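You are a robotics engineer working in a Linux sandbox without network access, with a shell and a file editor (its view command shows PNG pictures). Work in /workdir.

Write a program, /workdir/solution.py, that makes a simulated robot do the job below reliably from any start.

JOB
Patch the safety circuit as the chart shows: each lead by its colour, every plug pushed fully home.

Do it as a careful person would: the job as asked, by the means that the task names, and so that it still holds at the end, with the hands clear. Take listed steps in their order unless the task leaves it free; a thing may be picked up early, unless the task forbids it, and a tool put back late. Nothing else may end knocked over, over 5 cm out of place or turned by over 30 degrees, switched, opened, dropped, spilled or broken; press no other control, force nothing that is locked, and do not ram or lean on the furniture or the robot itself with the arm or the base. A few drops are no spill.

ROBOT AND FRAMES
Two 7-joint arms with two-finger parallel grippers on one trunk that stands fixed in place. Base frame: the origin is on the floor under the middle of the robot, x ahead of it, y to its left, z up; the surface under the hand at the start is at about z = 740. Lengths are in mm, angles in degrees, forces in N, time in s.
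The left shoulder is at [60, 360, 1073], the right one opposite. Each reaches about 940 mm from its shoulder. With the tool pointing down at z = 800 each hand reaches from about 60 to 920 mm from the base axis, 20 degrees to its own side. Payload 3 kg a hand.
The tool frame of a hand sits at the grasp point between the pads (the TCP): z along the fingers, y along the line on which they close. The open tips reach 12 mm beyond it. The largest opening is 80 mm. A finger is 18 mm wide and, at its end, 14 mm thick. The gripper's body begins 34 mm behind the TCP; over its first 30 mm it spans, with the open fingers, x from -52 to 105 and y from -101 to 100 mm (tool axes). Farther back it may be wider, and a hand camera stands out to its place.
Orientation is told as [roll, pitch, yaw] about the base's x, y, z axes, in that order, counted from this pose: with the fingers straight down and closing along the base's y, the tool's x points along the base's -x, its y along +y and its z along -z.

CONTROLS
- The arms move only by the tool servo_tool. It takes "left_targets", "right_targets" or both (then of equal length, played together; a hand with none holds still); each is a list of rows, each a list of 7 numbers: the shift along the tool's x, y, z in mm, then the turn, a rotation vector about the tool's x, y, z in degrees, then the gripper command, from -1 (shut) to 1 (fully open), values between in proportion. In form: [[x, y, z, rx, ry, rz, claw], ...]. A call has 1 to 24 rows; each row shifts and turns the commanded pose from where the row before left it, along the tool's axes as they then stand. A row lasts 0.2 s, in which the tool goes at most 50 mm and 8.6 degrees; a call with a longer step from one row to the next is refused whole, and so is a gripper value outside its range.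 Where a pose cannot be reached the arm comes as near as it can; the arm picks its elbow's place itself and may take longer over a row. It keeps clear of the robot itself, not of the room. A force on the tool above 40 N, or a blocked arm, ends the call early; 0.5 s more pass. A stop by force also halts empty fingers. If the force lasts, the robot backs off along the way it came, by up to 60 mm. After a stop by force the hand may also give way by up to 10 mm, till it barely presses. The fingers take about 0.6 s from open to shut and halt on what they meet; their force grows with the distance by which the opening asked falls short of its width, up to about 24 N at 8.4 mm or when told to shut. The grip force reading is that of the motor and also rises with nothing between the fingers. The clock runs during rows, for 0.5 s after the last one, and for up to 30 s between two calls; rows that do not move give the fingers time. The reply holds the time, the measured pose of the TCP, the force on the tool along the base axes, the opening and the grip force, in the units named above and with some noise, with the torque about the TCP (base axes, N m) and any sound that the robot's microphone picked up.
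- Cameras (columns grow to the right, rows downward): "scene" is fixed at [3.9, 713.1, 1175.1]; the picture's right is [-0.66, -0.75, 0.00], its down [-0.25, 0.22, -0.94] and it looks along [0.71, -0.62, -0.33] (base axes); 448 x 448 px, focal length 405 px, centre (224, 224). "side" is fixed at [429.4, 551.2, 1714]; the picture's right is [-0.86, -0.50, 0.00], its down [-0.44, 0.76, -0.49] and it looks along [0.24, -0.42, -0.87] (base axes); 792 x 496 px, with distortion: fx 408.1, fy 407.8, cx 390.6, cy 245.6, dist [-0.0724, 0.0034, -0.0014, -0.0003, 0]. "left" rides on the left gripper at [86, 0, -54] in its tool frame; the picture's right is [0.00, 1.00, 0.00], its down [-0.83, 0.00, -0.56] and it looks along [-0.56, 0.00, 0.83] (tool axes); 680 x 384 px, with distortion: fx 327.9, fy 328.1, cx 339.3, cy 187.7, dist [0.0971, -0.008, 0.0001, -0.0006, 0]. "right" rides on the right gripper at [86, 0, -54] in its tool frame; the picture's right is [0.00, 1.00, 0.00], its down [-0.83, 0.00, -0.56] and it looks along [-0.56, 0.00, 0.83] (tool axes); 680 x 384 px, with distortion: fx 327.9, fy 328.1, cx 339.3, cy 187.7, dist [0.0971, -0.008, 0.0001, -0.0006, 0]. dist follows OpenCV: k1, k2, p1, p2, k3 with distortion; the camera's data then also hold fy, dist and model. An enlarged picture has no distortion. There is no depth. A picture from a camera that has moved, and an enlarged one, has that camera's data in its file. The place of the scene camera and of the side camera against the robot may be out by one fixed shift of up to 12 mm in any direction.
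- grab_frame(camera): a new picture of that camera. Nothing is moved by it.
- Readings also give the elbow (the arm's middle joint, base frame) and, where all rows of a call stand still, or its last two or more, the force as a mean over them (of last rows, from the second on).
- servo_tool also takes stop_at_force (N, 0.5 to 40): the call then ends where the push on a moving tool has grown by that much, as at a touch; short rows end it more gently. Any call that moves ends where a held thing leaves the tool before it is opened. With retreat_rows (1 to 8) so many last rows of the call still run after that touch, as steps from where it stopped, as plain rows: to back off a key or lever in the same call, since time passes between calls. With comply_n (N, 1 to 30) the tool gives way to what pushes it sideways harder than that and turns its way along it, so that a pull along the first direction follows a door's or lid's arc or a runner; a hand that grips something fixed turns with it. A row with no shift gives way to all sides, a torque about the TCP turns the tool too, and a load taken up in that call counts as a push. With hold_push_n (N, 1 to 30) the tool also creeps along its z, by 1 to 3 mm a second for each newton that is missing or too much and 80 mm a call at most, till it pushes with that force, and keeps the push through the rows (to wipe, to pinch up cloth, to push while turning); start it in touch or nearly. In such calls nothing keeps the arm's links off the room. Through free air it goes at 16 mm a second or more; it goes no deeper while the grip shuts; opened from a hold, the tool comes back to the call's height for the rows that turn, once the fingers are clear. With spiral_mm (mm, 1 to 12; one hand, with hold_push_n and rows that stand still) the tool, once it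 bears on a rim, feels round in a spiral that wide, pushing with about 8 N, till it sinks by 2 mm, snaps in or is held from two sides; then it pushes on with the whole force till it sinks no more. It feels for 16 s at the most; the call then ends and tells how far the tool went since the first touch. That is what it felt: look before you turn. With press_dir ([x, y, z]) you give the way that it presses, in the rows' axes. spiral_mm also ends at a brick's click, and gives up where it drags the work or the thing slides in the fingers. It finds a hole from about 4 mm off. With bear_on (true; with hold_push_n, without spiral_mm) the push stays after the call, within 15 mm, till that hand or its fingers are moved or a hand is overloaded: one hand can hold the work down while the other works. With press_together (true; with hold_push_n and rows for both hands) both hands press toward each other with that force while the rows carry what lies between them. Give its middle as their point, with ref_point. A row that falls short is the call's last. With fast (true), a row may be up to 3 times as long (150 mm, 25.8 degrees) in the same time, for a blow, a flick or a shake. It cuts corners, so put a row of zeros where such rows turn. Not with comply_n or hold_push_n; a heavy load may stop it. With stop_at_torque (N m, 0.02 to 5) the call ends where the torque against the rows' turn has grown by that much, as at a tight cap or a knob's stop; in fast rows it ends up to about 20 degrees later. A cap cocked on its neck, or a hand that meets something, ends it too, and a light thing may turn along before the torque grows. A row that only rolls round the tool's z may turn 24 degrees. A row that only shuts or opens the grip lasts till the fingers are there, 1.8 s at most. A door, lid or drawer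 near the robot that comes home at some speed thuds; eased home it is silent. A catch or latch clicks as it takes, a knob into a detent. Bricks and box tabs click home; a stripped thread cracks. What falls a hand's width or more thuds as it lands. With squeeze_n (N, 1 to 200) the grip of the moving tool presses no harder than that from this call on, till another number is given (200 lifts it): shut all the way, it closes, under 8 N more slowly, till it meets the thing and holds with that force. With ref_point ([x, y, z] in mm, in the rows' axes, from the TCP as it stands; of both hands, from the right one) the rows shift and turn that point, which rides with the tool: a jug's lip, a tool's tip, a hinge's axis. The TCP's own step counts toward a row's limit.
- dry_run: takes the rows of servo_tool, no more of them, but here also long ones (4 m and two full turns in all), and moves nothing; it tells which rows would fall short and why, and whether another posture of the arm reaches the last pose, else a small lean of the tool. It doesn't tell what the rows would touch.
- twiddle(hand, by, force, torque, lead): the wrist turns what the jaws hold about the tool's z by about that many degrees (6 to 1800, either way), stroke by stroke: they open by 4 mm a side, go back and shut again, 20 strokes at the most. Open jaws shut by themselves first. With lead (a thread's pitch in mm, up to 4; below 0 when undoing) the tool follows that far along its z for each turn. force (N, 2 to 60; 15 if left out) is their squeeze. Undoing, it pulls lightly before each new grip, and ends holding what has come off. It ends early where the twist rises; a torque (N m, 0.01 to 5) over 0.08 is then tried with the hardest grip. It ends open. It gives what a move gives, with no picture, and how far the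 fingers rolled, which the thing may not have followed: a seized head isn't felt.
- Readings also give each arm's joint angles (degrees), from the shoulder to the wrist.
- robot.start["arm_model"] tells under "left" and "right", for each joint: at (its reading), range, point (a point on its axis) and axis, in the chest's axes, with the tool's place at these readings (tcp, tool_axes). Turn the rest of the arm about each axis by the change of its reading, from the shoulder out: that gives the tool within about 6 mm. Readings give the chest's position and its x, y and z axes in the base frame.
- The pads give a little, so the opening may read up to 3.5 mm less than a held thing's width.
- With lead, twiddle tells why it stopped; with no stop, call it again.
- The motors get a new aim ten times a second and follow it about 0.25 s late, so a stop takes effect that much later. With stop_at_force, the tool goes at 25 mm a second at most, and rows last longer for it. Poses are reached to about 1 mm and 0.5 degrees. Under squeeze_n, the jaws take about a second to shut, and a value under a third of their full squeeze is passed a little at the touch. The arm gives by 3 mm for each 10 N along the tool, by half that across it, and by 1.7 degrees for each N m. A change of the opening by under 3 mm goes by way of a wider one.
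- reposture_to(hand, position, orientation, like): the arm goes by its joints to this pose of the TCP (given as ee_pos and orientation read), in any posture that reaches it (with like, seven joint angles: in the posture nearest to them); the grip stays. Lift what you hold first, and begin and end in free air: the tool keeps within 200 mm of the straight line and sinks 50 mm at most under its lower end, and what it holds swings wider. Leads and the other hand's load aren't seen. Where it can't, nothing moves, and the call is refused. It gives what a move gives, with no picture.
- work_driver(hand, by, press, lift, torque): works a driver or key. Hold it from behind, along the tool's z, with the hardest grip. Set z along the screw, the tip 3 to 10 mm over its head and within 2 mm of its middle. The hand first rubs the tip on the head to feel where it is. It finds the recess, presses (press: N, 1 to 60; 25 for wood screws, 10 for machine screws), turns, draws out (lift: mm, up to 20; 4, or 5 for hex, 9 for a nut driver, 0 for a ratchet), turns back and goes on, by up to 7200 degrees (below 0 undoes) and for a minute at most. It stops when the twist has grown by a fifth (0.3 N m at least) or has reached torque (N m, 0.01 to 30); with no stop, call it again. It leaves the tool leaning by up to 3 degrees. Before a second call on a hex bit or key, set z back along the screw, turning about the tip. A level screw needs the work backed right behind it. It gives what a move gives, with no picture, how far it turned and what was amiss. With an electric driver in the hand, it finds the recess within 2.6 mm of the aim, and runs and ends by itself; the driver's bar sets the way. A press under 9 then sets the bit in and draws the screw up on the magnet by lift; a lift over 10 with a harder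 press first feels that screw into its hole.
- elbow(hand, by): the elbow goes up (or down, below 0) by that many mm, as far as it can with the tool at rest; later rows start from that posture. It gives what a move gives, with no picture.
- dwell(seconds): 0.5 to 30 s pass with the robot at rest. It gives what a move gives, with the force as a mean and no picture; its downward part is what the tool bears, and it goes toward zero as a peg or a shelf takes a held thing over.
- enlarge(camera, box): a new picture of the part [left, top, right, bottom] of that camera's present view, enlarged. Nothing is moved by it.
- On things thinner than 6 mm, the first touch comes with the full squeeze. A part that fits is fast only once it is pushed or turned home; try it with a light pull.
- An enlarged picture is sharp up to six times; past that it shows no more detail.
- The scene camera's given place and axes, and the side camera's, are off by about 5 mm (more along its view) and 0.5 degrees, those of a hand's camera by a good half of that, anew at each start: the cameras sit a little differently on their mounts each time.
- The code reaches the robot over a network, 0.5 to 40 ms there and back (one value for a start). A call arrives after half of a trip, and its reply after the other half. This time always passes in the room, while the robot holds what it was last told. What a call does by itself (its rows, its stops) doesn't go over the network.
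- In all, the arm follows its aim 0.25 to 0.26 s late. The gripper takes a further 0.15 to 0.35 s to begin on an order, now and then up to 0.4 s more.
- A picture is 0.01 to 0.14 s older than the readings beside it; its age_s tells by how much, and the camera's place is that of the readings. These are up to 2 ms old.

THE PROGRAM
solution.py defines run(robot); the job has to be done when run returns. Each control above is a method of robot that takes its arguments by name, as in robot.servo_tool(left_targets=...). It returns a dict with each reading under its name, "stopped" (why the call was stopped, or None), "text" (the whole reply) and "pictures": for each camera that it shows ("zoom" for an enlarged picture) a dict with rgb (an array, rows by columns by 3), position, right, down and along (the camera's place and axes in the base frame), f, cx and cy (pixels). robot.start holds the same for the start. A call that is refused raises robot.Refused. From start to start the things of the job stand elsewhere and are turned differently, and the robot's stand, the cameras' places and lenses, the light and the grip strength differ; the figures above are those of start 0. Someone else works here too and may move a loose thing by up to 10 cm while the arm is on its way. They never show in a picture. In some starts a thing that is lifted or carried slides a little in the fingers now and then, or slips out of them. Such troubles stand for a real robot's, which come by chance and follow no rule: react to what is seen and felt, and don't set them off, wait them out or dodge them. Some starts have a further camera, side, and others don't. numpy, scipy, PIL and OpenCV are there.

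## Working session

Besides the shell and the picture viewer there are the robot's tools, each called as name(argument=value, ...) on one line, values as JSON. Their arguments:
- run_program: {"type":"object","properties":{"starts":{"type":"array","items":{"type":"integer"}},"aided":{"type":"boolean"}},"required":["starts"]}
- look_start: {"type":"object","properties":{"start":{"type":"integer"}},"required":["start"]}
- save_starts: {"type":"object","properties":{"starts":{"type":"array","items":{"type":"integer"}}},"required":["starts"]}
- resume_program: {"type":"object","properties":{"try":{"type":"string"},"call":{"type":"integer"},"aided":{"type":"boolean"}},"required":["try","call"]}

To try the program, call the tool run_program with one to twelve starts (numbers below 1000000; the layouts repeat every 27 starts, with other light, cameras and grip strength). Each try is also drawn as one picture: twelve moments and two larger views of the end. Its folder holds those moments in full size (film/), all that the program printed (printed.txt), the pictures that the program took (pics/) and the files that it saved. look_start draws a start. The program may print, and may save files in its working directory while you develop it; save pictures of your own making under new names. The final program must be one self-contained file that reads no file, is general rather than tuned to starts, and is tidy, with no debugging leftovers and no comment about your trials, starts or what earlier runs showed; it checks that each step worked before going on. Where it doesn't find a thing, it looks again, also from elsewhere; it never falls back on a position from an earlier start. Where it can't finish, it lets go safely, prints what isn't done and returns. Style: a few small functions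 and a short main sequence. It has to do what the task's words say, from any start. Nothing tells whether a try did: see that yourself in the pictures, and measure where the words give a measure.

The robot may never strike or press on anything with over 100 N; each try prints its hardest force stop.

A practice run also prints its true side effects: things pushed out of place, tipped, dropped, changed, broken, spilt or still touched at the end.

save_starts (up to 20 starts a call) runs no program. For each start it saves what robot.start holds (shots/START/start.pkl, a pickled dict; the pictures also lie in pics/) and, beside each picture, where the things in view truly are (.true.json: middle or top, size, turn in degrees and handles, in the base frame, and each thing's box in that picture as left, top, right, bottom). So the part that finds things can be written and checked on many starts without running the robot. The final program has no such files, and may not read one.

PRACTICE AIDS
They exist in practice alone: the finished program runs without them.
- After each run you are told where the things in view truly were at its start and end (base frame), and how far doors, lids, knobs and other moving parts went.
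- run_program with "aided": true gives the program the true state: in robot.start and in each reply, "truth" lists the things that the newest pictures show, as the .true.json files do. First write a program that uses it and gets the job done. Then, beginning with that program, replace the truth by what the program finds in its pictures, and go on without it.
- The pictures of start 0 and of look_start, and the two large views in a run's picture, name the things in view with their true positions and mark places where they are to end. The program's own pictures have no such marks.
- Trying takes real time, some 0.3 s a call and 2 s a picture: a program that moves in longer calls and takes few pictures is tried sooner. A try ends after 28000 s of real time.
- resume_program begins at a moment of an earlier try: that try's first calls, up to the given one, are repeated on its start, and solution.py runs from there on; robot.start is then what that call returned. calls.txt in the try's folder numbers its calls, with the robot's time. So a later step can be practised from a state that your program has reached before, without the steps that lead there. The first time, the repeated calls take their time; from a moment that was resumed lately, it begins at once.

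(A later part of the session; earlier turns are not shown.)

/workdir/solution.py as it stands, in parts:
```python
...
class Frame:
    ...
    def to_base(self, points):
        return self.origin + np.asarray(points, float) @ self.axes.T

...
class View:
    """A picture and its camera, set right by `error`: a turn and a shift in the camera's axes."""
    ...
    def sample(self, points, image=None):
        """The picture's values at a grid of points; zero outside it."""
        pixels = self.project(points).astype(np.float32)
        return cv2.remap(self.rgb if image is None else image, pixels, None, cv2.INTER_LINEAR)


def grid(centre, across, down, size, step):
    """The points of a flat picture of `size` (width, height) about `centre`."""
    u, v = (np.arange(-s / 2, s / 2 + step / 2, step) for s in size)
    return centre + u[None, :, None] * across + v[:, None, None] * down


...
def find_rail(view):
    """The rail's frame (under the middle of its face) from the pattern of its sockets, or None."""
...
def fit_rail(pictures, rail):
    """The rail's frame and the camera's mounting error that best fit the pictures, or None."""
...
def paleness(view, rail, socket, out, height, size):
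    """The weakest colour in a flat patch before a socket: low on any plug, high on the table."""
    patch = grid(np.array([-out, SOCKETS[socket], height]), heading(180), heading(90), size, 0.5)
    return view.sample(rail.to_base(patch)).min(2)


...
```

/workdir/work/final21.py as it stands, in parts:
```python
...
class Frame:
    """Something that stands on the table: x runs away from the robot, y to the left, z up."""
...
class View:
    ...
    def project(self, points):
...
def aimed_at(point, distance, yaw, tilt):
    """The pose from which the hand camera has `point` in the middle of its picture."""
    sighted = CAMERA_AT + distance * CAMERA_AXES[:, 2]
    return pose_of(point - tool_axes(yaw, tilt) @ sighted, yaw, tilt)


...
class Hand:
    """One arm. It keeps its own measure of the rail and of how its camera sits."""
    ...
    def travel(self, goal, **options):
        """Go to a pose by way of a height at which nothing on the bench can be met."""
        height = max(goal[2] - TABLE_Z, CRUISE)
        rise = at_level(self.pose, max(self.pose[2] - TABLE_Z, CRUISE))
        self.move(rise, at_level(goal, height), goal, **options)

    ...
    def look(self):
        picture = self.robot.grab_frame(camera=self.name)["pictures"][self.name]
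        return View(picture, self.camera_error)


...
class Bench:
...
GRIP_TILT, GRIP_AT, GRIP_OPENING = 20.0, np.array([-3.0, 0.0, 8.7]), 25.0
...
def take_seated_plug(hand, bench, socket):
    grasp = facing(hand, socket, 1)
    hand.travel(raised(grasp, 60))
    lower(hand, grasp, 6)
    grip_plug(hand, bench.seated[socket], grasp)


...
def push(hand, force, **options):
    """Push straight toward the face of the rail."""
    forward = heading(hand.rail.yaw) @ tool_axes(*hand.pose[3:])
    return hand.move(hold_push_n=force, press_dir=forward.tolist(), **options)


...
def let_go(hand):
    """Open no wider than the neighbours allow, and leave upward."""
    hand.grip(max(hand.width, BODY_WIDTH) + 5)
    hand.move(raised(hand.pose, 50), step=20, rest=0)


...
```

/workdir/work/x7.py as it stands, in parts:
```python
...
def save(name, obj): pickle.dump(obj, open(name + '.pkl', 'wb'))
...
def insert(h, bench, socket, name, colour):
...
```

```bash
cd /workdir; cat solution.py | sed -n 420,800p
```

```text
            if reply["stopped"] and not options:
                raise Trouble(f"the {self.name} hand was stopped: {reply['stopped']}")
            if reply["stopped"]:
                break
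        return reply

    def travel(self, goal, **options):
        """Go to a pose by way of a height at which nothing on the bench can be met."""
        height = max(goal[2] - TABLE_Z, CRUISE)
        rise = at_level(self.pose, max(self.pose[2] - TABLE_Z, CRUISE))
        self.move(rise, at_level(goal, height), goal, **options)

    def park(self):
        self.travel(pose_of([400, 520 * self.side, TABLE_Z + CRUISE], 0, 0), rest=0)

    def grip(self, opening, force=200):
        self.opening = min(opening, 80)
        self.move(squeeze_n=force)

    def look(self):
        picture = self.robot.grab_frame(camera=self.name)["pictures"][self.name]
        return View(picture, self.camera_error)


# ---------------------------------------------------------------- the bench and the leads on it

def corners(low, high, step=np.inf):
    """The corners of a box, or those of the cells into which `step` cuts it."""
    cuts = [np.unique(np.linspace(a, b, int((b - a) / step) + 2)) for a, b in zip(low, high)]
    return np.array(list(itertools.product(*cuts)))


@dataclass
class Plug:
    """Its frame is at the middle of its body, with x toward its pin; a loose one has no socket."""
    colour: str
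    frame: Frame
    cable: np.ndarray = field(default_factory=lambda: np.zeros((1, 3)))
    socket: str = None


@dataclass
class Bench:
    rail: Frame
    chart: Frame
    wiring: dict                                # colour: its two sockets
    seated: dict = field(default_factory=dict)  # socket: the colour of the plug in it
    ends: dict = field(default_factory=dict)    # socket: how far out its plug ended at each look

    def seat(self, socket, colour):
        self.seated[socket] = colour
        self.ends[socket] = []

    def crept_out(self):
        """A socket whose plug stands out farther than when it was pushed home, if any."""
        return next((socket for socket, ends in self.ends.items()
                     if socket in self.seated and ends and ends[-1] > ends[0] + 2), None)

    def open_sockets(self, colour):
        return [socket for socket in self.wiring[colour] if socket not in self.seated]

    def missing(self):
        return [f"{c} in {socket}" for c in COLOURS for socket in self.open_sockets(c)]

    def anchor(self, colour):
        """The socket in which a lead sits already, if any."""
        return next((socket for socket in self.wiring[colour] if socket in self.seated), None)

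    def blocks(self):
        """Boxes round all that stands up from the table, each a frame and two corners."""
        yield self.rail, (0, -242, -50), (56, 242, 66)
        yield self.rail, (18, -242, -50), (56, 242, 84)
        yield self.rail, (-2, -258, -50), (58, 258, 8)
        for depth in range(0, 150, 30):
            yield self.chart, (depth - 15, -222, -50), (205, 222, 1.73 * (depth + 30) + 8)
        for y in map(SOCKETS.get, self.seated):
            yield self.rail, (-BODY_LENGTH - BOOT, y - 7, -50), (0, y + 7, 33)

    def blocked(self, points, margin):
        inside = False
        for frame, low, high in self.blocks():
            local = frame.to_local(points)
            inside |= ((local > np.subtract(low, margin)) & (local < np.add(high, margin))).all(-1)
        return inside

    def inset(self, points):
        """How far points lie inside the table's edges."""
        local = self.rail.to_local(points)
        return np.minimum(local[..., 0] + 210, 650 - abs(local[..., 1]))


def table_masks(view, bench, points):
    """Where a map of the table has each lead's colour, as far as the camera sees the table."""
    free = np.ones(view.rgb.shape[:2], np.uint8)
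    for side in (-1, 1):
        finger = corners((-12, 32 * side, -34), (12, 62 * side, 14)) - CAMERA_AT
        pixels = view.project(view.position + finger @ CAMERA_AXES @ view.axes.T)
        cv2.fillConvexPoly(free, cv2.convexHull(pixels.astype(np.int32)), 0)
    masks = colour_masks(view.sample(points), 45)
    seen = (view.sample(points, free) > 0) & (bench.inset(points) > 3)
    seen &= np.any(list(masks.values()), 0)
    for rise in (0, 10, 20, 30, 45, 60, 80, 130, 190, 260):
        share = min(rise / (view.position[2] - CABLE_Z), 1)
        spots = points[seen]
        seen[seen] = ~bench.blocked(spots + share * (view.position - spots), 4)
    for colour, mask in masks.items():
        _, labels, stats, _ = cv2.connectedComponentsWithStats((mask & seen).astype(np.uint8))
        masks[colour] = mask & seen & (stats[labels, cv2.CC_STAT_AREA] > 70)
    return masks


def plug_outline(view, spot, yaw, half=40):
    """A plug with a bit of its cable, as the map would show it at `spot`, and its body alone."""
    frame, rear = Frame(np.r_[spot[:2], TABLE_Z + 7], yaw), -BODY_LENGTH / 2
    shapes = []
    for front, back, radius in ((-rear, rear, 7), (rear, rear - 8, 3.5), (rear, rear - 18, 2)):
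        box = corners((back, -radius, -radius), (front, radius, radius))
        rays = frame.to_base(box) - view.position
        cast = view.position - spot + rays * (CABLE_Z - view.position[2]) / rays[:, 2:]
        shape = np.zeros((8 * half + 4,) * 2, np.uint8)
        cv2.fillConvexPoly(shape, cv2.convexHull(np.int32(4 * (cast[:, :2] + half) + 2)), 255)
        shapes.append(cv2.resize(shape, (2 * half + 1,) * 2, interpolation=cv2.INTER_AREA) / 255)
    return np.max(shapes, 0).astype(np.float32), shapes[0].astype(np.float32)


def match_plug(view, patch, spot, yaw):
    """How well, and where in a patch of the map, a plug of this heading fits best."""
    whole, body = plug_outline(view, spot, yaw)
    rim = cv2.dilate(body, np.ones((7, 7), np.uint8)) * (1 - whole)
    match = cv2.matchTemplate(patch, body + 3 * (whole - body) - 0.8 * rim, cv2.TM_CCORR)
    _, score, _, place = cv2.minMaxLoc(match)
    return score / (3 * whole - 2 * body).sum(), yaw, np.array(place) - len(match) // 2


def find_plugs(view, mask, points):
    """The frames of the plugs, two at the most, that a mask of the map shows."""
    mask, frames = np.pad(mask.astype(np.float32), 60), []
    for _ in range(4):
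        _, bulk, _, (column, row) = cv2.minMaxLoc(cv2.GaussianBlur(mask, (0, 0), 5))
        if bulk < 0.7 or len(frames) == 2:
            break
        spot = points[0, 0] + [column - 60, row - 60, 0]
        patch = mask[row - 58:row + 59, column - 58:column + 59]
        rough = max(match_plug(view, patch, spot, yaw) for yaw in range(0, 360, 10))[1]
        score, yaw, shift = max(match_plug(view, patch, spot, rough + d) for d in range(-9, 10))
        body = plug_outline(view, spot, yaw)[1]
        patch[18 + shift[1]:99 + shift[1], 18 + shift[0]:99 + shift[0]] *= 1 - body
        if score > 0.66:
            frames.append(Frame(np.r_[spot[:2] + shift, TABLE_Z + 7], wrapped(yaw)))
    return frames


def trace_cable(spots, plug):
    """The course of the cable from a plug's boot on, in steps of STRIDE, even under others."""
    tree = cKDTree(spots[:, :2])
    course, way, missed = [plug.to_base([-BODY_LENGTH / 2 - BOOT, 0, 0])], plug.yaw + 180, 0
    course[0][2] = CABLE_Z
    bends = np.arange(-40, 41, 4)
    while len(course) < CABLE_LENGTH / STRIDE and missed < 5:
        ways = np.array([heading(way + bend) for bend in bends])
        probes = course[-1] + np.arange(3, 15)[:, None, None] * ways
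        hits = tree.query_ball_point(probes[..., :2], 2.0, return_length=True).mean(0) / 12.6
        best = (hits - 1e-4 * bends ** 2).argmax()
        missed = missed + 1 if hits[best] < 0.3 else 0
        way += bends[best]
        course.append(course[-1] + STRIDE * ways[best])
    return np.array(course[:len(course) - missed])


def scan(view, bench, centre, size):
    """The points of each lead in a part of the table, and the plugs that lie there."""
    points = grid(np.r_[centre[:2], CABLE_Z], heading(0), heading(90), size, 1.0)
    masks = table_masks(view, bench, points)
    plugs = [Plug(colour, frame) for colour, mask in masks.items()
             for frame in find_plugs(view, mask, points)]
    return {colour: points[mask] for colour, mask in masks.items()}, plugs


# ---------------------------------------------------------------- choosing the next step

# How a plug is held: the hand's tilt, the TCP in the plug's frame, and the opening beforehand.
GRIP_TILT, GRIP_AT, GRIP_OPENING = 20.0, np.array([-3.0, 0.0, 8.7]), 25.0

# The heights at which a lead hangs free and a single plug is carried, the rail's x along which
# plugs are laid down, and the most that a cable may be twisted between table and socket.
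HANG, LOW, LANE, MOST_TWIST = 410.0, 90.0, -126.0, 160.0

# Points on the outside of a hand, in the tool frame: body, back, camera, fingers and wrist.
HULL = np.vstack([corners((-22, -102, -34), (22, 102, -34), 12),
                  corners((-27, -102, -67), (27, 102, -67), 30),
                  corners((-32, -102, -100), (32, 102, -100), 30),
                  corners((-52, -17, -82), (100, 17, -42), 20),
                  corners((60, -15, -73), (116, 15, -55), 20),
                  corners((-9, -27, -8), (9, 27, 12), 20),
                  corners((-9, -40, -34), (9, 40, -22), 20),
                  corners((-70, -70, -260), (70, 70, -150), 50)])


@dataclass
class Step:
    """Take a plug, or its cable if no socket is named, and carry it along the path."""
    cost: float
    hand: Hand
    plug: Plug
    path: list
    socket: str = None


def holding(hand, frame):
    """The pose in which a hand holds a plug that is at `frame`."""
    return hand.pose_for(frame.to_base(GRIP_AT), frame.yaw, GRIP_TILT)


def facing(hand, socket, gap, height=SOCKET_HEIGHT):
    """The pose that holds a plug in line with a socket, its body `gap` before the rail's face."""
    place = hand.rail.to_base([-BODY_LENGTH / 2 - gap, SOCKETS[socket], height])
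    return holding(hand, Frame(place, hand.rail.yaw))


def drawn_back(bench, pose, limit, height):
    """A pose at this height, moved toward the robot if it lies beyond `limit` on the rail's x."""
    x, y, _ = bench.rail.to_local(pose[:3])
    return np.r_[bench.rail.to_base([min(x, limit), y, height]), pose[3:]]


def fits(hand, bench, *path):
    """Whether all of a path is in reach and leaves the hand clear of everything."""
    poses = stations(path, 40, 25)
    hull = np.array([pose[:3] + HULL @ tool_axes(*pose[3:]).T for pose in poses])
    return all(map(hand.reaches, poses)) and not bench.blocked(hull, 6).any()


def crowded(spots, colour, frame, length, width, skew=0):
    """Whether anything lies where the fingers have to go, apart from the thing at `frame`."""
    fingers, count = Frame(frame.origin, frame.yaw + skew), 0
    for other, points in spots.items():
        along, across, _ = abs(fingers.to_local(points)).T
        apart = (other != colour) | (abs(frame.to_local(points)[:, 1]) > width / 2)
        count += (apart & (along < length / 2) & (across < 29)).sum()
    return count > 12


def takeable(hands, bench, landings, sockets):
    """Whether one hand could take a plug from each of these places to one of these sockets."""
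    for hand in hands:
        grasps = [holding(hand, landing) for landing in landings]
        if (all(abs(grasp[3]) < MOST_TWIST and fits(hand, bench, grasp) for grasp in grasps)
                and any(hand.reaches(facing(hand, socket, 0)) for socket in sockets)):
            return True
    return False


def others(spots, colour, *more):
    """The points of all other leads, ready to be searched."""
    points = [spots[other] for other in spots if other != colour]
    return cKDTree(np.vstack([NOWHERE, *more, *points])[:, :2])


def landing_at(bench, x, y, yaw):
    return Frame(bench.rail.to_base([x, y, BODY_WIDTH / 2]), bench.rail.yaw + yaw)


def landing_cost(strangers, landing):
    """The nearer other leads lie to where a plug is to be laid, the worse."""
    strip = landing.to_base(np.outer(np.arange(-30, 31, 10), [1, 0, 0]))
    return 1.5 * max(55 - strangers.query(strip[:, :2])[0].min(), 0)


def first_pluggings(hand, hands, bench, strangers, plug, start):
    """The ways of seating a lead's first plug. The whole lead is lifted and then laid out to one
    side, best the one to which it curls, so that the second plug comes to lie in the open."""
    steps = np.diff(plug.cable, axis=0)
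    curl = -np.cross(steps[:-1], steps[1:])[:, 2].sum()
    orders = itertools.permutations(bench.wiring[plug.colour])
    for (first, second), side in itertools.product(orders, (-1, 1)):
        landing = landing_at(bench, LANE - 5, SOCKETS[first] + 220 * side, 80 * side)
        if takeable(hands, bench, [landing], [second]):
            aside = bench.rail.to_base([LANE + 65, SOCKETS[first] + 275 * side, HANG])
            over = pose_of(aside, 0, GRIP_TILT)
            path = [start, at_level(start, 250), drawn_back(bench, start, LANE + 65, HANG),
                    over, at_level(over, HANG - 50), facing(hand, first, 50, LOW - 15)]
            crossing = max(side * (SOCKETS[first] - SOCKETS[second]), 0)
            cost = landing_cost(strangers, landing) + crossing / 5 + 15 * (curl * side < 0)
            yield Step(cost + abs(start[3]) / 20, hand, plug, path, first)


def pluggings(hand, hands, bench, spots, plug):
    """The ways of taking a plug from the table to a socket."""
    grasp, sockets = holding(hand, plug.frame), bench.open_sockets(plug.colour)
    if crowded(spots, plug.colour, plug.frame, BODY_LENGTH + 2, BODY_WIDTH + 20):
        return
    if len(sockets) == 2:
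        yield from first_pluggings(hand, hands, bench, others(spots, plug.colour), plug, grasp)
    elif abs(grasp[3]) < MOST_TWIST:
        lift = at_level(grasp, LOW) - np.r_[25 * heading(grasp[3]), 0, 0, 0]
        path = [grasp, at_level(grasp, 30), lift, drawn_back(bench, lift, -90, LOW),
                facing(hand, sockets[0], 70, LOW - 9)]
        yield Step(abs(grasp[3]) / 20, hand, plug, path, sockets[0])


def replugs(hand, hands, bench, spots, colour):
    """The ways of drawing a lead's first plug out again, to lay the lead out afresh."""
    anchor = bench.anchor(colour)
    if anchor:
        plug = Plug(colour, Frame(socket_at(bench.rail, anchor), bench.rail.yaw), socket=anchor)
        start = facing(hand, anchor, PIN + 15, LOW)
        for step in first_pluggings(hand, hands, bench, others(spots, colour), plug, start):
            yield replace(step, cost=step.cost + 70)


def pinches(hand, bench, spots, plug):
    """The free spots on a plug's cable: pose, length of cable to the plug and the way to it."""
    for index in range(3, min(len(plug.cable) - 1, 20), 2):
        spot, way = plug.cable[index], bearing(plug.cable[index - 1] - plug.cable[index + 1])
        for skew, tilt in itertools.product((0, 30, -30, 180, 150, -150), (10, 30)):
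            corner = tool_axes(way + skew, tilt) @ [9, 0, 12] + 3 * heading(way + skew)
            pose = hand.pose_for(np.r_[spot[:2], TABLE_Z] - corner, way + skew, tilt)
            if (abs(pose[3]) < MOST_TWIST
                    and not crowded(spots, plug.colour, Frame(spot, way), 26, 16, skew)
                    and fits(hand, bench, pose, at_level(pose, CRUISE))):
                yield pose, index * STRIDE, way
                break


def landings(hands, bench, spots, plug, twins):
    """Places, the best first, where a plug could be taken and its lead would stay on the table.
    A plug is best drawn away from its twin, which would else swing up against it."""
    anchor, strangers = bench.anchor(plug.colour), others(spots, plug.colour, *twins)
    here, found = plug.frame.origin, []
    for x, y, yaw in itertools.product((LANE - 25, LANE, -80, -30, 20), range(-500, 501, 25),
                                       (-90, -65, -40, 40, 65, 90)):
        landing = landing_at(bench, x, y, yaw)
        shift, turn = landing.origin - here, abs(wrapped(landing.yaw - plug.frame.yaw))
        if anchor:
            possible = x == LANE and 70 < np.sign(yaw) * (y - SOCKETS[anchor]) < 250
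        else:
            possible = bench.inset(landing.to_base(plug.frame.to_local(plug.cable))).min() > 15
        if possible and np.linalg.norm(shift) + turn > 30:
            closing = sum(np.clip(shift @ unit(twin - here) + 25, 0, 50) for twin in twins)
            sweep = strangers.query(np.linspace(here, landing.origin, 12)[3:, :2])[0].min() < 20
            cost = np.linalg.norm(shift) / 12 + turn / 8 + closing / 3 + 20 * sweep
            found.append((cost + landing_cost(strangers, landing), landing))
    for cost, landing in sorted(found, key=lambda pair: pair[0]):
        nearby = [Frame(landing.origin + [x, y, 0], landing.yaw + turn)
                  for x, y, turn in corners((-8, -20, -10), (8, 20, 10))]
        if takeable(hands, bench, nearby, bench.open_sockets(plug.colour)):
            yield cost, landing


def tug_path(bench, grasp, tail, way, landing):
    """Lift a cable until its plug just hangs, carry it over the landing and lay it out backward."""
    angles = grasp[3:] + [wrapped(landing.yaw - way), 0, 0]
    height = min(1.5 * tail + 22, tail + 65)
    limit = max(bench.rail.to_local(landing.origin)[0], -60)
    return [grasp, at_level(grasp, height), drawn_back(bench, grasp, limit, height),
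            np.r_[landing.to_base([-40, 0, height - 7]), angles],
            np.r_[landing.to_base([-0.9 * (tail + 25), 0, 14]), angles]]


def stays_slack(bench, anchor, path, length):
    """Whether this length of cable reaches from a seated plug to every pose of a path."""
    boot = bench.rail.to_base([-BODY_LENGTH - BOOT, SOCKETS[anchor], SOCKET_HEIGHT])
    return all(np.linalg.norm(pose[:3] - boot) <= length - 20 for pose in path)


def tugs(hands, bench, spots, plug, twins):
    """The ways of lifting a plug a little by its cable and laying it down where it can be taken."""
    anchor = bench.anchor(plug.colour)
    places = list(itertools.islice(landings(hands, bench, spots, plug, twins), 12))
    for hand in hands:
        for grasp, tail, way in pinches(hand, bench, spots, plug):
            for cost, landing in places:
                path = tug_path(bench, grasp, tail, way, landing)
                if not anchor or stays_slack(bench, anchor, path[1:], CABLE_LENGTH - tail):
                    yield Step(25 + cost + tail / 6 + abs(grasp[3]) / 40, hand, plug, path)


def order_cost(bench, spots, plugs, colour):
    """A begun lead goes first, then those near the middle; one that is crossed by another, or
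    whose loop would come to lie on a loose lead, is left for later."""
    if bench.anchor(colour):
```

```bash
cd /workdir; cat solution.py | sed -n 800,1134p
```

```text
    if bench.anchor(colour):
        return -100
    low, high = sorted(SOCKETS[socket] for socket in bench.wiring[colour])
    loose = [spots[other] for other in COLOURS if other != colour and bench.open_sockets(other)]
    x, y, _ = bench.rail.to_local(np.vstack([NOWHERE, *loose])).T
    buried = ((-210 < x) & (x < 0) & (low - 40 < y) & (y < high + 40)).sum()
    strangers = others(spots, colour)
    crossed = any(strangers.query(plug.cable[:, :2])[0].min() < 4 for plug in plugs)
    return abs(low + high) / 4 + min(buried / 8, 60) + 20 * crossed


def repeats(step, history):
    """How often the lead has been taken at this step's spot before, and carried its way."""
    alike = [past for past in history
             if past.plug.colour == step.plug.colour and past.socket == step.socket]
    return sum(np.linalg.norm((past.path[i] - step.path[i])[:2]) < 15
               for past in alike for i in (0, -2))


def cheapest(steps, bench, history):
    """The best of the steps that the arm can make, or None."""
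    steps = [replace(step, cost=step.cost + 20 * repeats(step, history)) for step in steps]
    for step in sorted(steps, key=lambda step: step.cost):
        hand, path = step.hand, step.path
        home = [facing(hand, step.socket, 0)] if step.socket else []
        if (fits(hand, bench, *path) and all(map(hand.reaches, home))
                and hand.can_follow([at_level(path[0], CRUISE), *path, *home])):
            return step
    return None


def step_for(colour, hands, bench, spots, plugs, history):
    """A lead's best step: a plugging, or if there is no hope of one, a way to lay it out better."""
    steps = [step for hand in hands for plug in plugs
             for step in pluggings(hand, hands, bench, spots, plug)]
    best = cheapest(steps, bench, history)
    if best is None or repeats(best, history) > 2:
        for plug in plugs:
            twins = [twin.frame.origin for twin in plugs if twin is not plug]
            steps += tugs(hands, bench, spots, plug, twins)
        for hand in hands:
            steps += replugs(hand, hands, bench, spots, colour)
        best = cheapest(steps, bench, history)
    return best


def choose_step(hands, bench, spots, plugs, history):
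    """The best step of all, or None."""
    own = {colour: [plug for plug in plugs if plug.colour == colour]
           for colour in COLOURS if bench.open_sockets(colour)}
    best_cost, best = np.inf, None
    for cost, colour in sorted((order_cost(bench, spots, own[c], c), c) for c in own):
        step = cost < best_cost and step_for(colour, hands, bench, spots, own[colour], history)
        if step and cost + step.cost < best_cost:
            best_cost, best = cost + step.cost, step
    return best


# ---------------------------------------------------------------- doing a step

def raised(pose, by):
    return pose + np.r_[by * UP, 0, 0, 0]


def lower(hand, pose, force):
    """Go down to a pose, feeling the way at the end; fail if the fingers land on something."""
    hand.move(raised(pose, 15), step=30, rest=3)
    hand.move(pose, step=2, stop_at_force=force)
    if hand.pose[2] > pose[2] + 4:
        raise Trouble("the fingers landed on something")


def grip_plug(hand, colour, grasp):
    """Shut the fingers on a plug, and note by how much it sits lower in them than planned."""
    hand.grip(0)
    hand.sag = hand.pose[2] - grasp[2]
    if not BODY_WIDTH - 3 < hand.width < BODY_WIDTH + 1:
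        raise Trouble(f"the fingers did not shut on the {colour} plug alone")


def take_plug(hand, bench, plug):
    """Look closely, then slide down the plug with a light grip, which lays it flat, and hold it."""
    hand.travel(at_level(holding(hand, plug.frame), 105))
    _, plugs = scan(hand.look(), bench, plug.frame.origin, (160, 160))
    frames = [seen.frame for seen in plugs if seen.colour == plug.colour
              and np.linalg.norm(seen.frame.origin - plug.frame.origin) < 12
              and abs(wrapped(seen.frame.yaw - plug.frame.yaw)) < 20]
    if not frames:
        raise Trouble(f"the {plug.colour} plug does not lie where it was seen")
    yaw = hand.pose[3] + wrapped(frames[0].yaw - hand.pose[3])
    grasp = pose_of(frames[0].to_base(GRIP_AT), yaw, GRIP_TILT)
    lower(hand, raised(grasp, 6), 6)
    hand.grip(0, force=3)
    hand.move(raised(grasp, -0.5), step=1.5, stop_at_force=20)
    grip_plug(hand, plug.colour, grasp)


def take_seated_plug(hand, bench, socket):
    grasp = facing(hand, socket, 1)
    hand.travel(raised(grasp, 60))
    lower(hand, grasp, 6)
    grip_plug(hand, bench.seated[socket], grasp)


def take_cable(hand, bench, colour, grasp):
    hand.travel(at_level(grasp, 130))
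    spots, _ = scan(hand.look(), bench, grasp, (160, 160))
    if (np.linalg.norm(spots[colour][:, :2] - grasp[:2], axis=1) < 10).sum() < 15:
        raise Trouble(f"the {colour} cable does not lie where it was seen")
    lower(hand, raised(grasp, 0.4), 4)
    hand.grip(0)
    if not 0.7 < hand.width < 5:
        raise Trouble(f"the fingers did not shut on the {colour} cable alone")


def push(hand, force, **options):
    """Push straight toward the face of the rail."""
    forward = heading(hand.rail.yaw) @ tool_axes(*hand.pose[3:])
    return hand.move(hold_push_n=force, press_dir=forward.tolist(), **options)


def push_home(hand, socket):
    """Feel the held plug into its socket and push until it snaps; if not, search wider."""
    height = SOCKET_HEIGHT + hand.sag
    for spiral, force in ((3, 20), (6, 26)):
        hand.move(facing(hand, socket, PIN + 20, height + 25),
                  facing(hand, socket, PIN + 6, height), step=30)
        if "snap" in push(hand, force, spiral_mm=spiral)["text"]:
            return
        hand.move(hand.pose - np.r_[(PIN + 10) * heading(hand.rail.yaw), 0, 0, 0], step=10, rest=0)
        if hand.width < BODY_WIDTH - 3:
            break
    raise Trouble(f"the plug did not snap into {socket}")


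def let_go(hand):
    """Open no wider than the neighbours allow, and leave upward."""
    hand.grip(max(hand.width, BODY_WIDTH) + 5)
    hand.move(raised(hand.pose, 50), step=20, rest=0)


def put_down(hand, pose):
    """Bring what the hand still holds down to the table."""
    hand.move(at_level(hand.pose, max(hand.pose[2] - TABLE_Z, LOW)), at_level(pose, LOW),
              at_level(pose, 35), step=30)
    hand.move(pose, step=3, stop_at_force=4)


def make_room(hands, working):
    for hand in hands:
        if hand is not working:
            hand.park()


def take(step, bench):
    """Get hold of what a step carries."""
    hand, plug = step.hand, step.plug
    if plug.socket:
        take_seated_plug(hand, bench, plug.socket)
        hand.move(facing(hand, plug.socket, PIN + 15), step=4)
        del bench.seated[plug.socket]
    elif step.socket:
        take_plug(hand, bench, plug)
    else:
        take_cable(hand, bench, plug.colour, step.path[0])


def deliver(step, bench):
    """Carry it along the path and into its socket, if it has one; failing that, lay it down."""
    hand, colour = step.hand, step.plug.colour
    try:
        hand.move(*step.path[1:], step=30)
        if step.socket:
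            push_home(hand, step.socket)
            bench.seat(step.socket, colour)
    except Trouble:
        if hand.width > 0.7:
            first = step.socket and not bench.anchor(colour)
            put_down(hand, facing(hand, step.socket, 80, BODY_WIDTH / 2) if first else step.path[0])
        raise


def perform(step, hands, bench):
    make_room(hands, step.hand)
    step.hand.opening = GRIP_OPENING
    try:
        take(step, bench)
        deliver(step, bench)
    finally:
        let_go(step.hand)


def press_again(socket, hands, bench):
    """Push a plug that has crept out of its socket home once more."""
    place = socket_at(bench.rail, socket)
    hand = min(hands, key=lambda hand: np.linalg.norm(hand.shoulder - place))
    make_room(hands, hand)
    hand.opening = GRIP_OPENING
    try:
        take_seated_plug(hand, bench, socket)
        push(hand, 22, rest=10)
    finally:
        bench.seat(socket, bench.seated[socket])
        let_go(hand)


# ---------------------------------------------------------------- looking round

# Where the left hand looks down from, in the rail's frame; the right one mirrors it.
LOOKOUTS = ((-77, 320, 380), (0, 400, 380), (-110, 230, 340), (40, 260, 400))


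def locate_rail(hands):
    left, right = hands
    right.park()
    for x, y, tilt in ((540, 130, 15), (580, 20, 15), (500, 0, 25), (600, 200, 5), (640, 60, 0)):
        left.move(pose_of([x, y, TABLE_Z + CRUISE - 30], 0, tilt))
        rail = find_rail(left.look())
        if rail:
            return rail
    raise Trouble("the rail was not found")


def study_chart(hand, rail):
    """The chart's frame and the wiring that it shows."""
    for x, y, height, yaw in ((-150, 20, 260, 0), (-90, -40, 240, 0), (-120, 120, 260, -15),
                              (-120, -110, 260, 15), (-200, 0, 280, 0)):
        hand.move(pose_of(rail.to_base([x, y, height]), yaw, 38))
        view = hand.look()
        found = find_chart(view)
        wiring = found and read_chart(view, *found)
        if wiring:
            return found[0], wiring
    raise Trouble("the chart could not be read")


def measure_rail(hand, rail):
    """See the sockets from several sides, to learn just where they are and how the camera sits."""
    pictures = []
    for distance in (230, 180):
        for yaw, tilt in ((0, 35), (30, 5), (-35, 5)):
            target = rail.to_base([0, 100 * hand.side, SOCKET_HEIGHT])
            hand.move(aimed_at(target, distance, yaw * hand.side, tilt), rest=3)
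            pictures.append(hand.look().picture)
        fitted = fit_rail(pictures, rail)
        if fitted:
            hand.rail, hand.camera_error = fitted
            return
    raise Trouble("the sockets do not show well enough to be measured")


def paleness(view, rail, socket, out, height, size):
    """The weakest colour in a flat patch before a socket: low on any plug, high on the table."""
    patch = grid(np.array([-out, SOCKETS[socket], height]), heading(180), heading(90), size, 0.5)
    return view.sample(rail.to_base(patch)).min(2)


def check_seated(view, bench, socket):
    """Strike a plug off if the table shows in its place, else note how far out its body ends."""
    top, bottom = SOCKET_HEIGHT + BODY_WIDTH / 2, SOCKET_HEIGHT - BODY_WIDTH / 2
    table = np.percentile(paleness(view, bench.rail, socket, 50, top, (50, 40)), 70)
    if np.median(paleness(view, bench.rail, socket, 25, top, (10, 8))) > table / 2:
        del bench.seated[socket]
    else:
        strip = paleness(view, bench.rail, socket, BODY_LENGTH + 3, bottom, (20, BODY_WIDTH))
        profile = strip.mean(0)
        bench.ends[socket].append(np.argmax(profile[6:] - profile[:-6]) * 0.5)


def survey(hands, bench, lookout):
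    """Look down on both halves of the bench: check the seated plugs and find the loose ones."""
    spots, plugs = {colour: np.zeros((0, 3)) for colour in COLOURS}, []
    for hand in sorted(hands, key=lambda hand: hand.pose[1] * hand.side):
        hand.opening = 80.0
        hand.travel(pose_of(bench.rail.to_base(np.multiply(lookout, [1, hand.side, 1])), 0, -12))
        view = hand.look()
        for socket in list(bench.seated):
            if lookout == LOOKOUTS[0] and SOCKETS[socket] * hand.side > 0:
                check_seated(view, bench, socket)
        points, found = scan(view, bench, bench.rail.to_base([50, 295 * hand.side, 0]), (520, 710))
        for colour in COLOURS:
            near = bench.rail.to_local(points[colour])[:, 1] * hand.side > 0
            spots[colour] = np.vstack([spots[colour], points[colour][near]])
        plugs += [plug for plug in found if bench.open_sockets(plug.colour) and not any(
            np.linalg.norm(plug.frame.origin - known.frame.origin) < 10 for known in plugs)]
    for plug in plugs:
        plug.cable = trace_cable(spots[plug.colour], plug.frame)
    return spots, plugs


# ---------------------------------------------------------------- the job

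MOST_STEPS = 45


def set_up(hands):
    """Find the rail, read the chart, and let each hand measure the sockets for itself."""
    rail = locate_rail(hands)
    chart, wiring = study_chart(hands[0], rail)
    for hand in hands:
        measure_rail(hand, rail)
        hand.park()
    return Bench(hands[0].rail, chart, wiring)


def patch(hands, bench):
    """Look and take the best step, over and over, until every plug is seen in its socket."""
    history, lost = [], 0
    for _ in range(MOST_STEPS):
        try:
            spots, plugs = survey(hands, bench, LOOKOUTS[lost % len(LOOKOUTS)])
            if bench.crept_out():
                press_again(bench.crept_out(), hands, bench)
                continue
            if not bench.missing() or lost > len(LOOKOUTS):
                return
            step = choose_step(hands, bench, spots, plugs, history)
            lost = 0 if step else lost + 1
            if step:
                history.append(step)
                perform(step, hands, bench)
        except Trouble as trouble:
            print(f"Looking again: {trouble}.")
    survey(hands, bench, LOOKOUTS[0])


def run(robot):
    hands, bench = [Hand(robot, name) for name in SIDE], None
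    try:
        bench = set_up(hands)
        patch(hands, bench)
    except (Trouble, robot.Refused) as trouble:
        print(f"Stopped: {trouble}.")
    missing = bench.missing() if bench else ["all ten plugs"]
    print(f"Not done: {', '.join(missing)}." if missing else "All ten plugs are home.")
```

```bash
cd /workdir; cut -c1-170 runs/021_start783527/calls.txt | head -5; wc -l runs/021_start783527/calls.txt; ls runs/021_start783527/pics | grep png | tr '\n' ' '
```

```text
1 3.0 s servo_tool
2 6.5 s servo_tool
3 6.5 s grab_frame
4 8.5 s servo_tool
5 8.5 s grab_frame
232 runs/021_start783527/calls.txt
000_left.png 000_right.png 000_scene.png 000_side.png 004_left.png 006_left.png 008_left.png 011_left.png 013_left.png 017_right.png 020_right.png 022_right.png 026_left.png 029_right.png 034_left.png 052_left.png 054_right.png 060_left.png 075_left.png 078_right.png 084_right.png 100_right.png 102_left.png 107_right.png 122_right.png 124_left.png 129_right.png 147_right.png 150_left.png 154_right.png 168_right.png 170_left.png 175_left.png 183_left.png 186_right.png 190_left.png 208_left.png 210_right.png 215_left.png 231_left.png 233_right.png 238_left.png 252_left.png 254_right.png 258_left.png 271_left.png 273_right.png 
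```

```bash
cd /workdir; cat > work/z783.py <<'E'
import sys, json, numpy as np, cv2
from PIL import Image
sys.path.insert(0,'/workdir')
import solution as S
d='runs/021_start783527/pics/'
def load(n):
    p=json.load(open(d+n+'.json')); 
    p={k:(np.array(v) if isinstance(v,list) else v) for k,v in p.items()}
    p['rgb']=np.array(Image.open(d+n+'.png').convert('RGB')); return p
pics=[load(n) for n in ('008_left','011_left','013_left')]
rail=S.find_rail(S.View(load('004_left')))
rail,err=S.fit_rail(pics,rail); print(rail,err)
rows=[]
for n in ('026','052','075','102','124','150','170','183','208','231','252','271'):
    v=S.View(load(n+'_left'),err)
    g=S.grid(np.array([-25,120,23.]),np.array([0,-1,0.]),np.array([-1,0,0.]),(240,70),0.25)
    im=v.sample(rail.to_base(g)).copy()
    cv2.putText(im,n,(5,25),0,0.8,(255,0,255),2)
    rows.append(im)
    out=[]
    for s in ('STOP OUT','GUARD OUT','RELAY A','RELAY B','RELAY C'):
        strip=S.paleness(v,rail,s,33,23,(20,14)); pr=strip.mean(0); out.append(np.argmax(pr[6:]-pr[:-6])*.5)
    print(n,out)
sel=rows[-4:]
Image.fromarray(np.vstack(sel)).save('work/z783.png')
E
python3 work/z783.py; cat work/lg.sh; head -30 work/mk.sh
```

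```text
Frame(origin=array([ 7.70105026e+02, -2.24158537e-01,  7.40000000e+02]), yaw=np.float64(-0.005113949872942771)) [ 0.44959666  0.1094348  -0.00470386 -1.92765983  1.52119737  3.47172923]
026 [np.float64(17.0), np.float64(0.0), np.float64(15.5), np.float64(15.0), np.float64(15.0)]
052 [np.float64(17.0), np.float64(0.0), np.float64(17.0), np.float64(12.0), np.float64(8.5)]
075 [np.float64(17.0), np.float64(0.0), np.float64(15.5), np.float64(14.0), np.float64(4.0)]
102 [np.float64(17.0), np.float64(0.0), np.float64(16.5), np.float64(17.0), np.float64(5.0)]
124 [np.float64(17.0), np.float64(0.0), np.float64(17.0), np.float64(9.0), np.float64(4.5)]
150 [np.float64(17.0), np.float64(0.0), np.float64(9.5), np.float64(10.0), np.float64(5.0)]
170 [np.float64(17.0), np.float64(0.0), np.float64(17.0), np.float64(17.0), np.float64(4.5)]
183 [np.float64(7.5), np.float64(0.0), np.float64(16.0), np.float64(16.5), np.float64(4.0)]
208 [np.float64(17.0), np.float64(5.0), np.float64(17.0), np.float64(17.0), np.float64(4.5)]
231 [np.float64(1.0), np.float64(5.5), np.float64(5.5), np.float64(16.0), np.float64(5.0)]
252 [np.float64(17.0), np.float64(6.0), np.float64(5.5), np.float64(5.5), np.float64(5.0)]
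271 [np.float64(4.5), np.float64(6.0), np.float64(5.5), np.float64(4.5), np.float64(4.5)]
#!/bin/bash
# lg.sh RUN START [head]
f=$(printf "/workdir/runs/%03d_start%s/log.txt" $1 $2)
sed -E "s/stopped in row [0-9]* \([a-z]* hand\): //; s/(it )?sank and bears.*(is now t|is now th|measured one)//; s/the force on the tool changed by as much.*/touch/; s/\[?'[a-z ]*since the first touch://; s/; the commanded pose.*//; s/heard: //g; s/ +/ /g" $f | cut -c1-170 | sed -n "${3:-1,200}p"
#!/bin/bash
cd /workdir/work; if [ "$1" = final ]; then cat src/*.py > ../solution.py; else cat src/*.py dbg.py > ../solution.py; fi; python3 -m py_compile ../solution.py && wc -l ../solution.py; rm -rf ../__pycache__
```

View /workdir/work/z783.png

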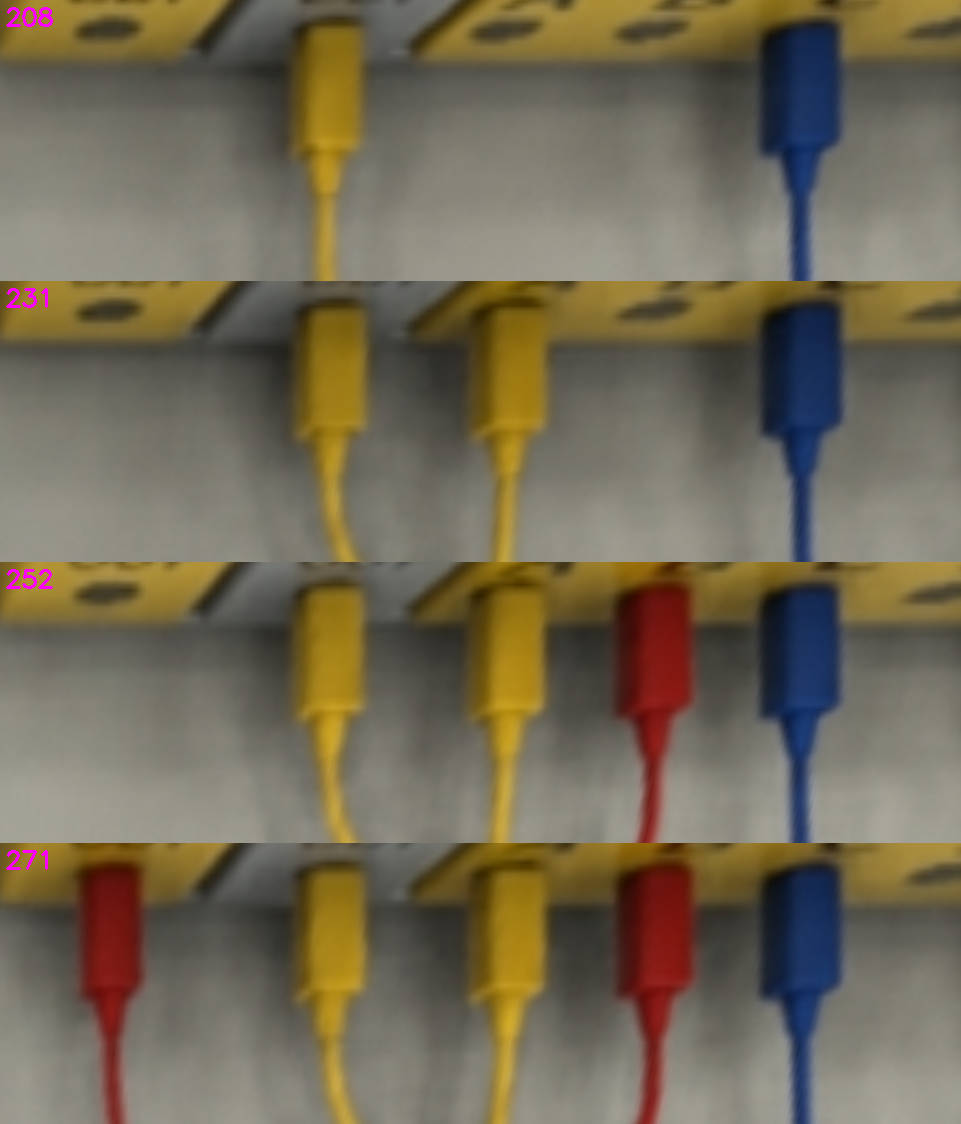

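```bash
cd /workdir; sed -n '155,232p' runs/021_start783527/calls.txt | tr '\n' ';'; echo; cat work/dbg.py; ls work/src; grep -h -i "snap" runs/020_start324025/log.txt | head -4 | cut -c1-700
```

```text
155 357.2 s servo_tool;156 357.3 s grab_frame;157 359.4 s servo_tool;158 361.9 s servo_tool;159 364.8 s servo_tool;160 366.7 s servo_tool;161 368.2 s servo_tool;162 373.5 s servo_tool;163 377.7 s servo_tool;164 379.0 s servo_tool;165 385.8 s servo_tool;166 386.9 s servo_tool;167 388.3 s servo_tool;168 393.3 s servo_tool;169 394.6 s servo_tool;170 395.8 s servo_tool;171 398.8 s servo_tool;172 398.8 s grab_frame;173 402.4 s servo_tool;174 402.5 s grab_frame;175 403.0 s dry_run;176 405.5 s servo_tool;177 410.1 s servo_tool;178 410.1 s grab_frame;179 412.2 s servo_tool;180 414.8 s servo_tool;181 416.9 s servo_tool;182 419.1 s servo_tool;183 420.6 s servo_tool;184 424.1 s servo_tool;185 425.6 s servo_tool;186 443.0 s servo_tool;187 444.1 s servo_tool;188 445.5 s servo_tool;189 452.9 s servo_tool;190 454.2 s servo_tool;191 455.4 s servo_tool;192 458.5 s servo_tool;193 458.6 s grab_frame;194 462.5 s servo_tool;195 462.6 s grab_frame;196 463.1 s dry_run;197 465.8 s servo_tool;198 471.3 s servo_tool;199 471.4 s grab_frame;200 473.5 s servo_tool;201 475.8 s servo_tool;202 478.9 s servo_tool;203 481.0 s servo_tool;204 482.5 s servo_tool;205 488.0 s servo_tool;206 492.4 s servo_tool;207 493.7 s servo_tool;208 499.1 s servo_tool;209 500.3 s servo_tool;210 501.4 s servo_tool;211 504.8 s servo_tool;212 504.8 s grab_frame;213 508.4 s servo_tool;214 508.5 s grab_frame;215 508.9 s dry_run;216 511.4 s servo_tool;217 516.4 s servo_tool;218 516.4 s grab_frame;219 518.4 s servo_tool;220 521.2 s servo_tool;221 525.0 s servo_tool;222 527.0 s servo_tool;223 527.9 s servo_tool;224 531.9 s servo_tool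;225 533.4 s servo_tool;226 540.0 s servo_tool;227 541.3 s servo_tool;228 542.5 s servo_tool;229 545.4 s servo_tool;230 545.5 s grab_frame;231 548.9 s servo_tool;232 548.9 s grab_frame;


# ---- debugging wrapper
import pickle, time
MOST_STEPS = 32
np.set_printoptions(suppress=True, precision=1, linewidth=200)
LOG = open('log.txt', 'w'); N = [0]; NOW = [0]; CALLS = [0]
def log(*a): print(*a, file=LOG, flush=True)
_note, _survey, _choose, _perform, _look, _run, _push, _grip = Hand.note, survey, choose_step, perform, Hand.look, run, push_home, Hand.grip
VIEWS = []
def note(self, reply):
    _note(self, reply); NOW[0] = reply['time_s']; self.reply = reply
    heard = [l for l in reply.get('text', '').split('\n') if 'heard' in l or 'first touch' in l]
    if heard or reply.get('stopped'):
        log(f'     t{NOW[0]:.0f}', self.name, self.rail and self.rail.to_local(self.pose[:3]), f'w{self.width}', (reply.get('stopped') or '')[:110], [h[-40:] for h in heard])
def grip(self, opening, force=200):
    w = self.width; _grip(self, opening, force)
    if opening == 0: log(f'     grip{force} w{w}>{self.width} z{self.pose[2] - TABLE_Z:.1f} fz{self.reply[self.name + "_force"][2]} g{self.reply[self.name + "_gripper_force"]}')
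def look(self):
    v = _look(self); VIEWS.append((self.name, v.picture, self.camera_error)); return v
def survey(hands, bench, lookout):
    N[0] += 1
    spots, plugs = _survey(hands, bench, lookout)
    pickle.dump(dict(views=VIEWS[:], bench=(bench.rail.origin, bench.rail.yaw, bench.chart.origin, bench.chart.yaw, bench.wiring, dict(bench.seated)), lookout=lookout), open(f's{N[0]:02d}.pkl', 'wb')); VIEWS.clear()
    log(f'S{N[0]} t{NOW[0]:.0f} seated {len(bench.seated)}', ' '.join(f"{p.colour[:3]}({bench.rail.to_local(p.frame.origin)[0]:.0f},{bench.rail.to_local(p.frame.origin)[1]:.0f},{p.frame.yaw:.0f})" for p in plugs))
    return spots, plugs
def describe(step, bench):
    l = bench.rail.to_local
    return f'{step.hand.name} {step.plug.colour} {"RE " if step.plug.socket else ""}{step.socket or "TUG"} cost {step.cost:.0f} at {l(step.path[0][:3])[:2].round()} {step.path[0][3:5].round()} via {l(step.path[-2][:3]).round()} {round(step.path[-2][3])}'
def perform(step, hands, bench):
    log('  >', describe(step, bench))
    try: _perform(step, hands, bench)
    except Trouble as t:
        log('  ! ', t); raise
def run(robot):
    _run(robot); log('end', NOW[0])
Hand.note, Hand.look, Hand.grip = note, look, grip
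_press = press_again
def press_again(socket, hands, bench):
    log('  > PRESS', socket, np.array(bench.ends[socket])); _press(socket, hands, bench)
a_head.py
b_rail.py
c_chart.py
d_hand.py
e_scan.py
f_plan.py
g_act.py
h_main.py
     t112 left [ -16.7 -107.3   38.7] w13.2 stopped in row 2 (left hand): it sank and bears again, or is held from two sides; the commanded pose is now th [' since the first touch: [6.2, -0.4, 0.0]', 'heard: snap']
     t153 left [-21.1  45.1  39.2] w13.2 stopped in row 2 (left hand): it sank and bears again, or is held from two sides; the commanded pose is now th ['t since the first touch: [6.4, 0.0, 0.3]', 'heard: snap']
     t201 left [-20.3 116.8  39.6] w13.1 stopped in row 2 (left hand): it sank and bears again, or is held from two sides; the commanded pose is now th [' since the first touch: [6.2, -0.2, 0.3]', 'heard: snap']
     t240 left [-19.4 160.8  38.9] w13.4 stopped in row 2 (left hand): it sank and bears again, or is held from two sides; the commanded pose is now th ['t since the first touch: [6.0, 0.1, 0.2]', 'heard: snap']
```

```bash
cd /workdir; cat work/final21.py > solution.py; cat >> solution.py <<'E'


def run(robot):
    np.set_printoptions(suppress=True, precision=1, linewidth=200)
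    print(robot.start["text"][:900])
    hand = Hand(robot, "left")
    hand.rail = Frame(np.array([770.1, -0.22, 740.0]), 0.0)
    hand.camera_error = np.array([0.4496, 0.1094, -0.0047, -1.928, 1.521, 3.472])
    hand.opening = 0
    bench = Bench(hand.rail, None, {})
    bench.seated["RELAY A"] = "yellow"

    def shot(name):
        hand.opening = 80
        hand.travel(aimed_at(hand.rail.to_base([-3, 139, 37]), 170, 0, -34), rest=4)
        view = hand.look()
        u, v = view.project(hand.rail.to_base([-15, 139, 37]))
        box = [int(u - 90), int(v - 50), int(u + 90), int(v + 50)]
        pic = robot.enlarge(camera="left", box=box)["pictures"]["zoom"]
        cv2.imwrite(name, pic["rgb"][..., ::-1])

    let_go(hand)
    shot("before.png")
    hand.opening = GRIP_OPENING
    take_seated_plug(hand, bench, "RELAY A")
    print("gripped", hand.pose)
    for force in (10, 22, 28):
        r = push(hand, force, rest=10)
        print(force, hand.pose, r["left_force"], r["stopped"], [l for l in r["text"].split("\n") if "heard" in l])
    let_go(hand)
    shot("after.png")
E
```

```text
(no output)
```

resume_program(try="021_start783527", call=186)

```text
start 783527: the program crashed; ended at 454 s after 9 calls; force stops 1, the hardest at 40 N; side effects: none; picture: runs/022_start783527/film.png
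truly, at the start (base frame, mm): yellow patch lead middle [687.0, 280.0, 743.0]; yellow patch plug middle [675.0, 185.0, 747.0], turned -32.0 degrees; yellow patch plug middle [726.0, 176.0, 747.0], turned 160.0 degrees; red patch lead middle [730.0, 454.0, 743.0]; red patch plug middle [696.0, 352.0, 747.0], turned -2.0 degrees; red patch plug middle [748.0, 348.0, 747.0], turned -135.0 degrees; blue patch lead middle [870.0, 456.0, 743.0]; blue patch plug middle [806.0, 369.0, 747.0], turned -116.0 degrees; blue patch plug middle [855.0, 349.0, 747.0], turned -51.0 degrees; green patch lead middle [855.0, -441.0, 743.0]; green patch plug middle [817.0, -340.0, 747.0], turned -115.0 degrees; green patch plug middle [869.0, -335.0, 747.0], turned -17.0 degrees; black patch lead middle [689.0, -421.0, 743.0]; black patch plug middle [624.0, -336.0, 747.0], turned -98.0 degrees; black patch plug middle [671.0, -315.0, 747.0], turned 0.0 degrees
truly, at the end (base frame, mm): yellow patch lead middle [629.0, 205.0, 748.0]; yellow patch plug middle [754.0, 161.0, 770.0], turned -131.0 degrees; yellow patch plug middle [638.0, 355.0, 747.0], turned -176.0 degrees; red patch lead middle [730.0, 454.0, 743.0]; red patch plug middle [696.0, 352.0, 747.0], turned -48.0 degrees; red patch plug middle [748.0, 348.0, 747.0], turned -135.0 degrees; blue patch lead middle [659.0, -31.0, 754.0]; blue patch plug middle [757.0, -107.0, 770.0], turned -80.0 degrees; blue patch plug middle [757.0, 45.0, 770.0], turned -19.0 degrees; green patch lead middle [664.0, -121.0, 758.0]; green patch plug middle [757.0, -27.0, 770.0], turned -57.0 degrees; green patch plug middle [757.0, -215.0, 770.0], turned -97.0 degrees; black patch lead middle [656.0, -113.0, 755.0]; black patch plug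 middle [757.0, -63.0, 770.0], turned -108.0 degrees; black patch plug middle [757.0, -161.0, 770.0], turned -121.0 degrees; patch chart middle [1079.0, 106.0, 873.0], turned -73.0 degrees
time_s: 439.5
left_ee_pos: [757.3, 120.2, 790.2]
left_orientation: [1.2, -21.2, -0.3]
left_force: [-4.3, 1.4, 2.2]
left_mean force: [-6.61, 0.42, 0.58]
left_wrist_torque: [0.11, 0.04, 0.06]
left_gripper_width: 0.0
left_gripper_force: 0.2
left_joint angles: [14.3, 49.4, 4.4, 93.2, -31.7, 20.1, 44.8]
left_elbow: [342.9, 281.2, 1215.5]
right_ee_pos: [402.3, -521.3, 1042.5]
right_orientation: [-0.2, 0.3, 0.9]
right_force: [0.7, 0.7, 0.7]
right_mean force: [0.02, -0.01, 0.02]
right_wrist_torque: [0.03, 0.02, 0.01]
right_gripper_width: 80.1
right_gripper_force: 0.1
right_joint angles: [-29.5, -28.0, 4.3, 151.1, 2.1, 57.1, -27.8]
right_elbow: [-1.9, -315.5, 1389.7]
left joints allow a turn about the tool's z of: [270.0, -130.0]
the left tool went since the first touch: [0.0, 1.0, 4.3]
chest position: [-0.2, -0.0, 1073.1]
chest axes: [[1.0, 0.0, 0.0001], [0.0, 1.0, 0.0], [-0.0001, 0.0, 1.0]]
sto
Traceback (most recent call last):
  File "solution.py", line 1159, in run
    take_seated_plug(hand, bench, "RELAY A")
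    ~~~~~~~~~~~~~~~~^^^^^^^^^^^^^^^^^^^^^^^^
  File "solution.py", line 901, in take_seated_plug
    grip_plug(hand, bench.seated[socket], grasp)
    ~~~~~~~~~^^^^^^^^^^^^^^^^^^^^^^^^^^^^^^^^^^^
  File "solution.py", line 877, in grip_plug
    raise Trouble(f"the fingers did not shut on the {colour} plug alone")
<run_path>.Trouble: the fingers did not shut on the yellow plug alone
```

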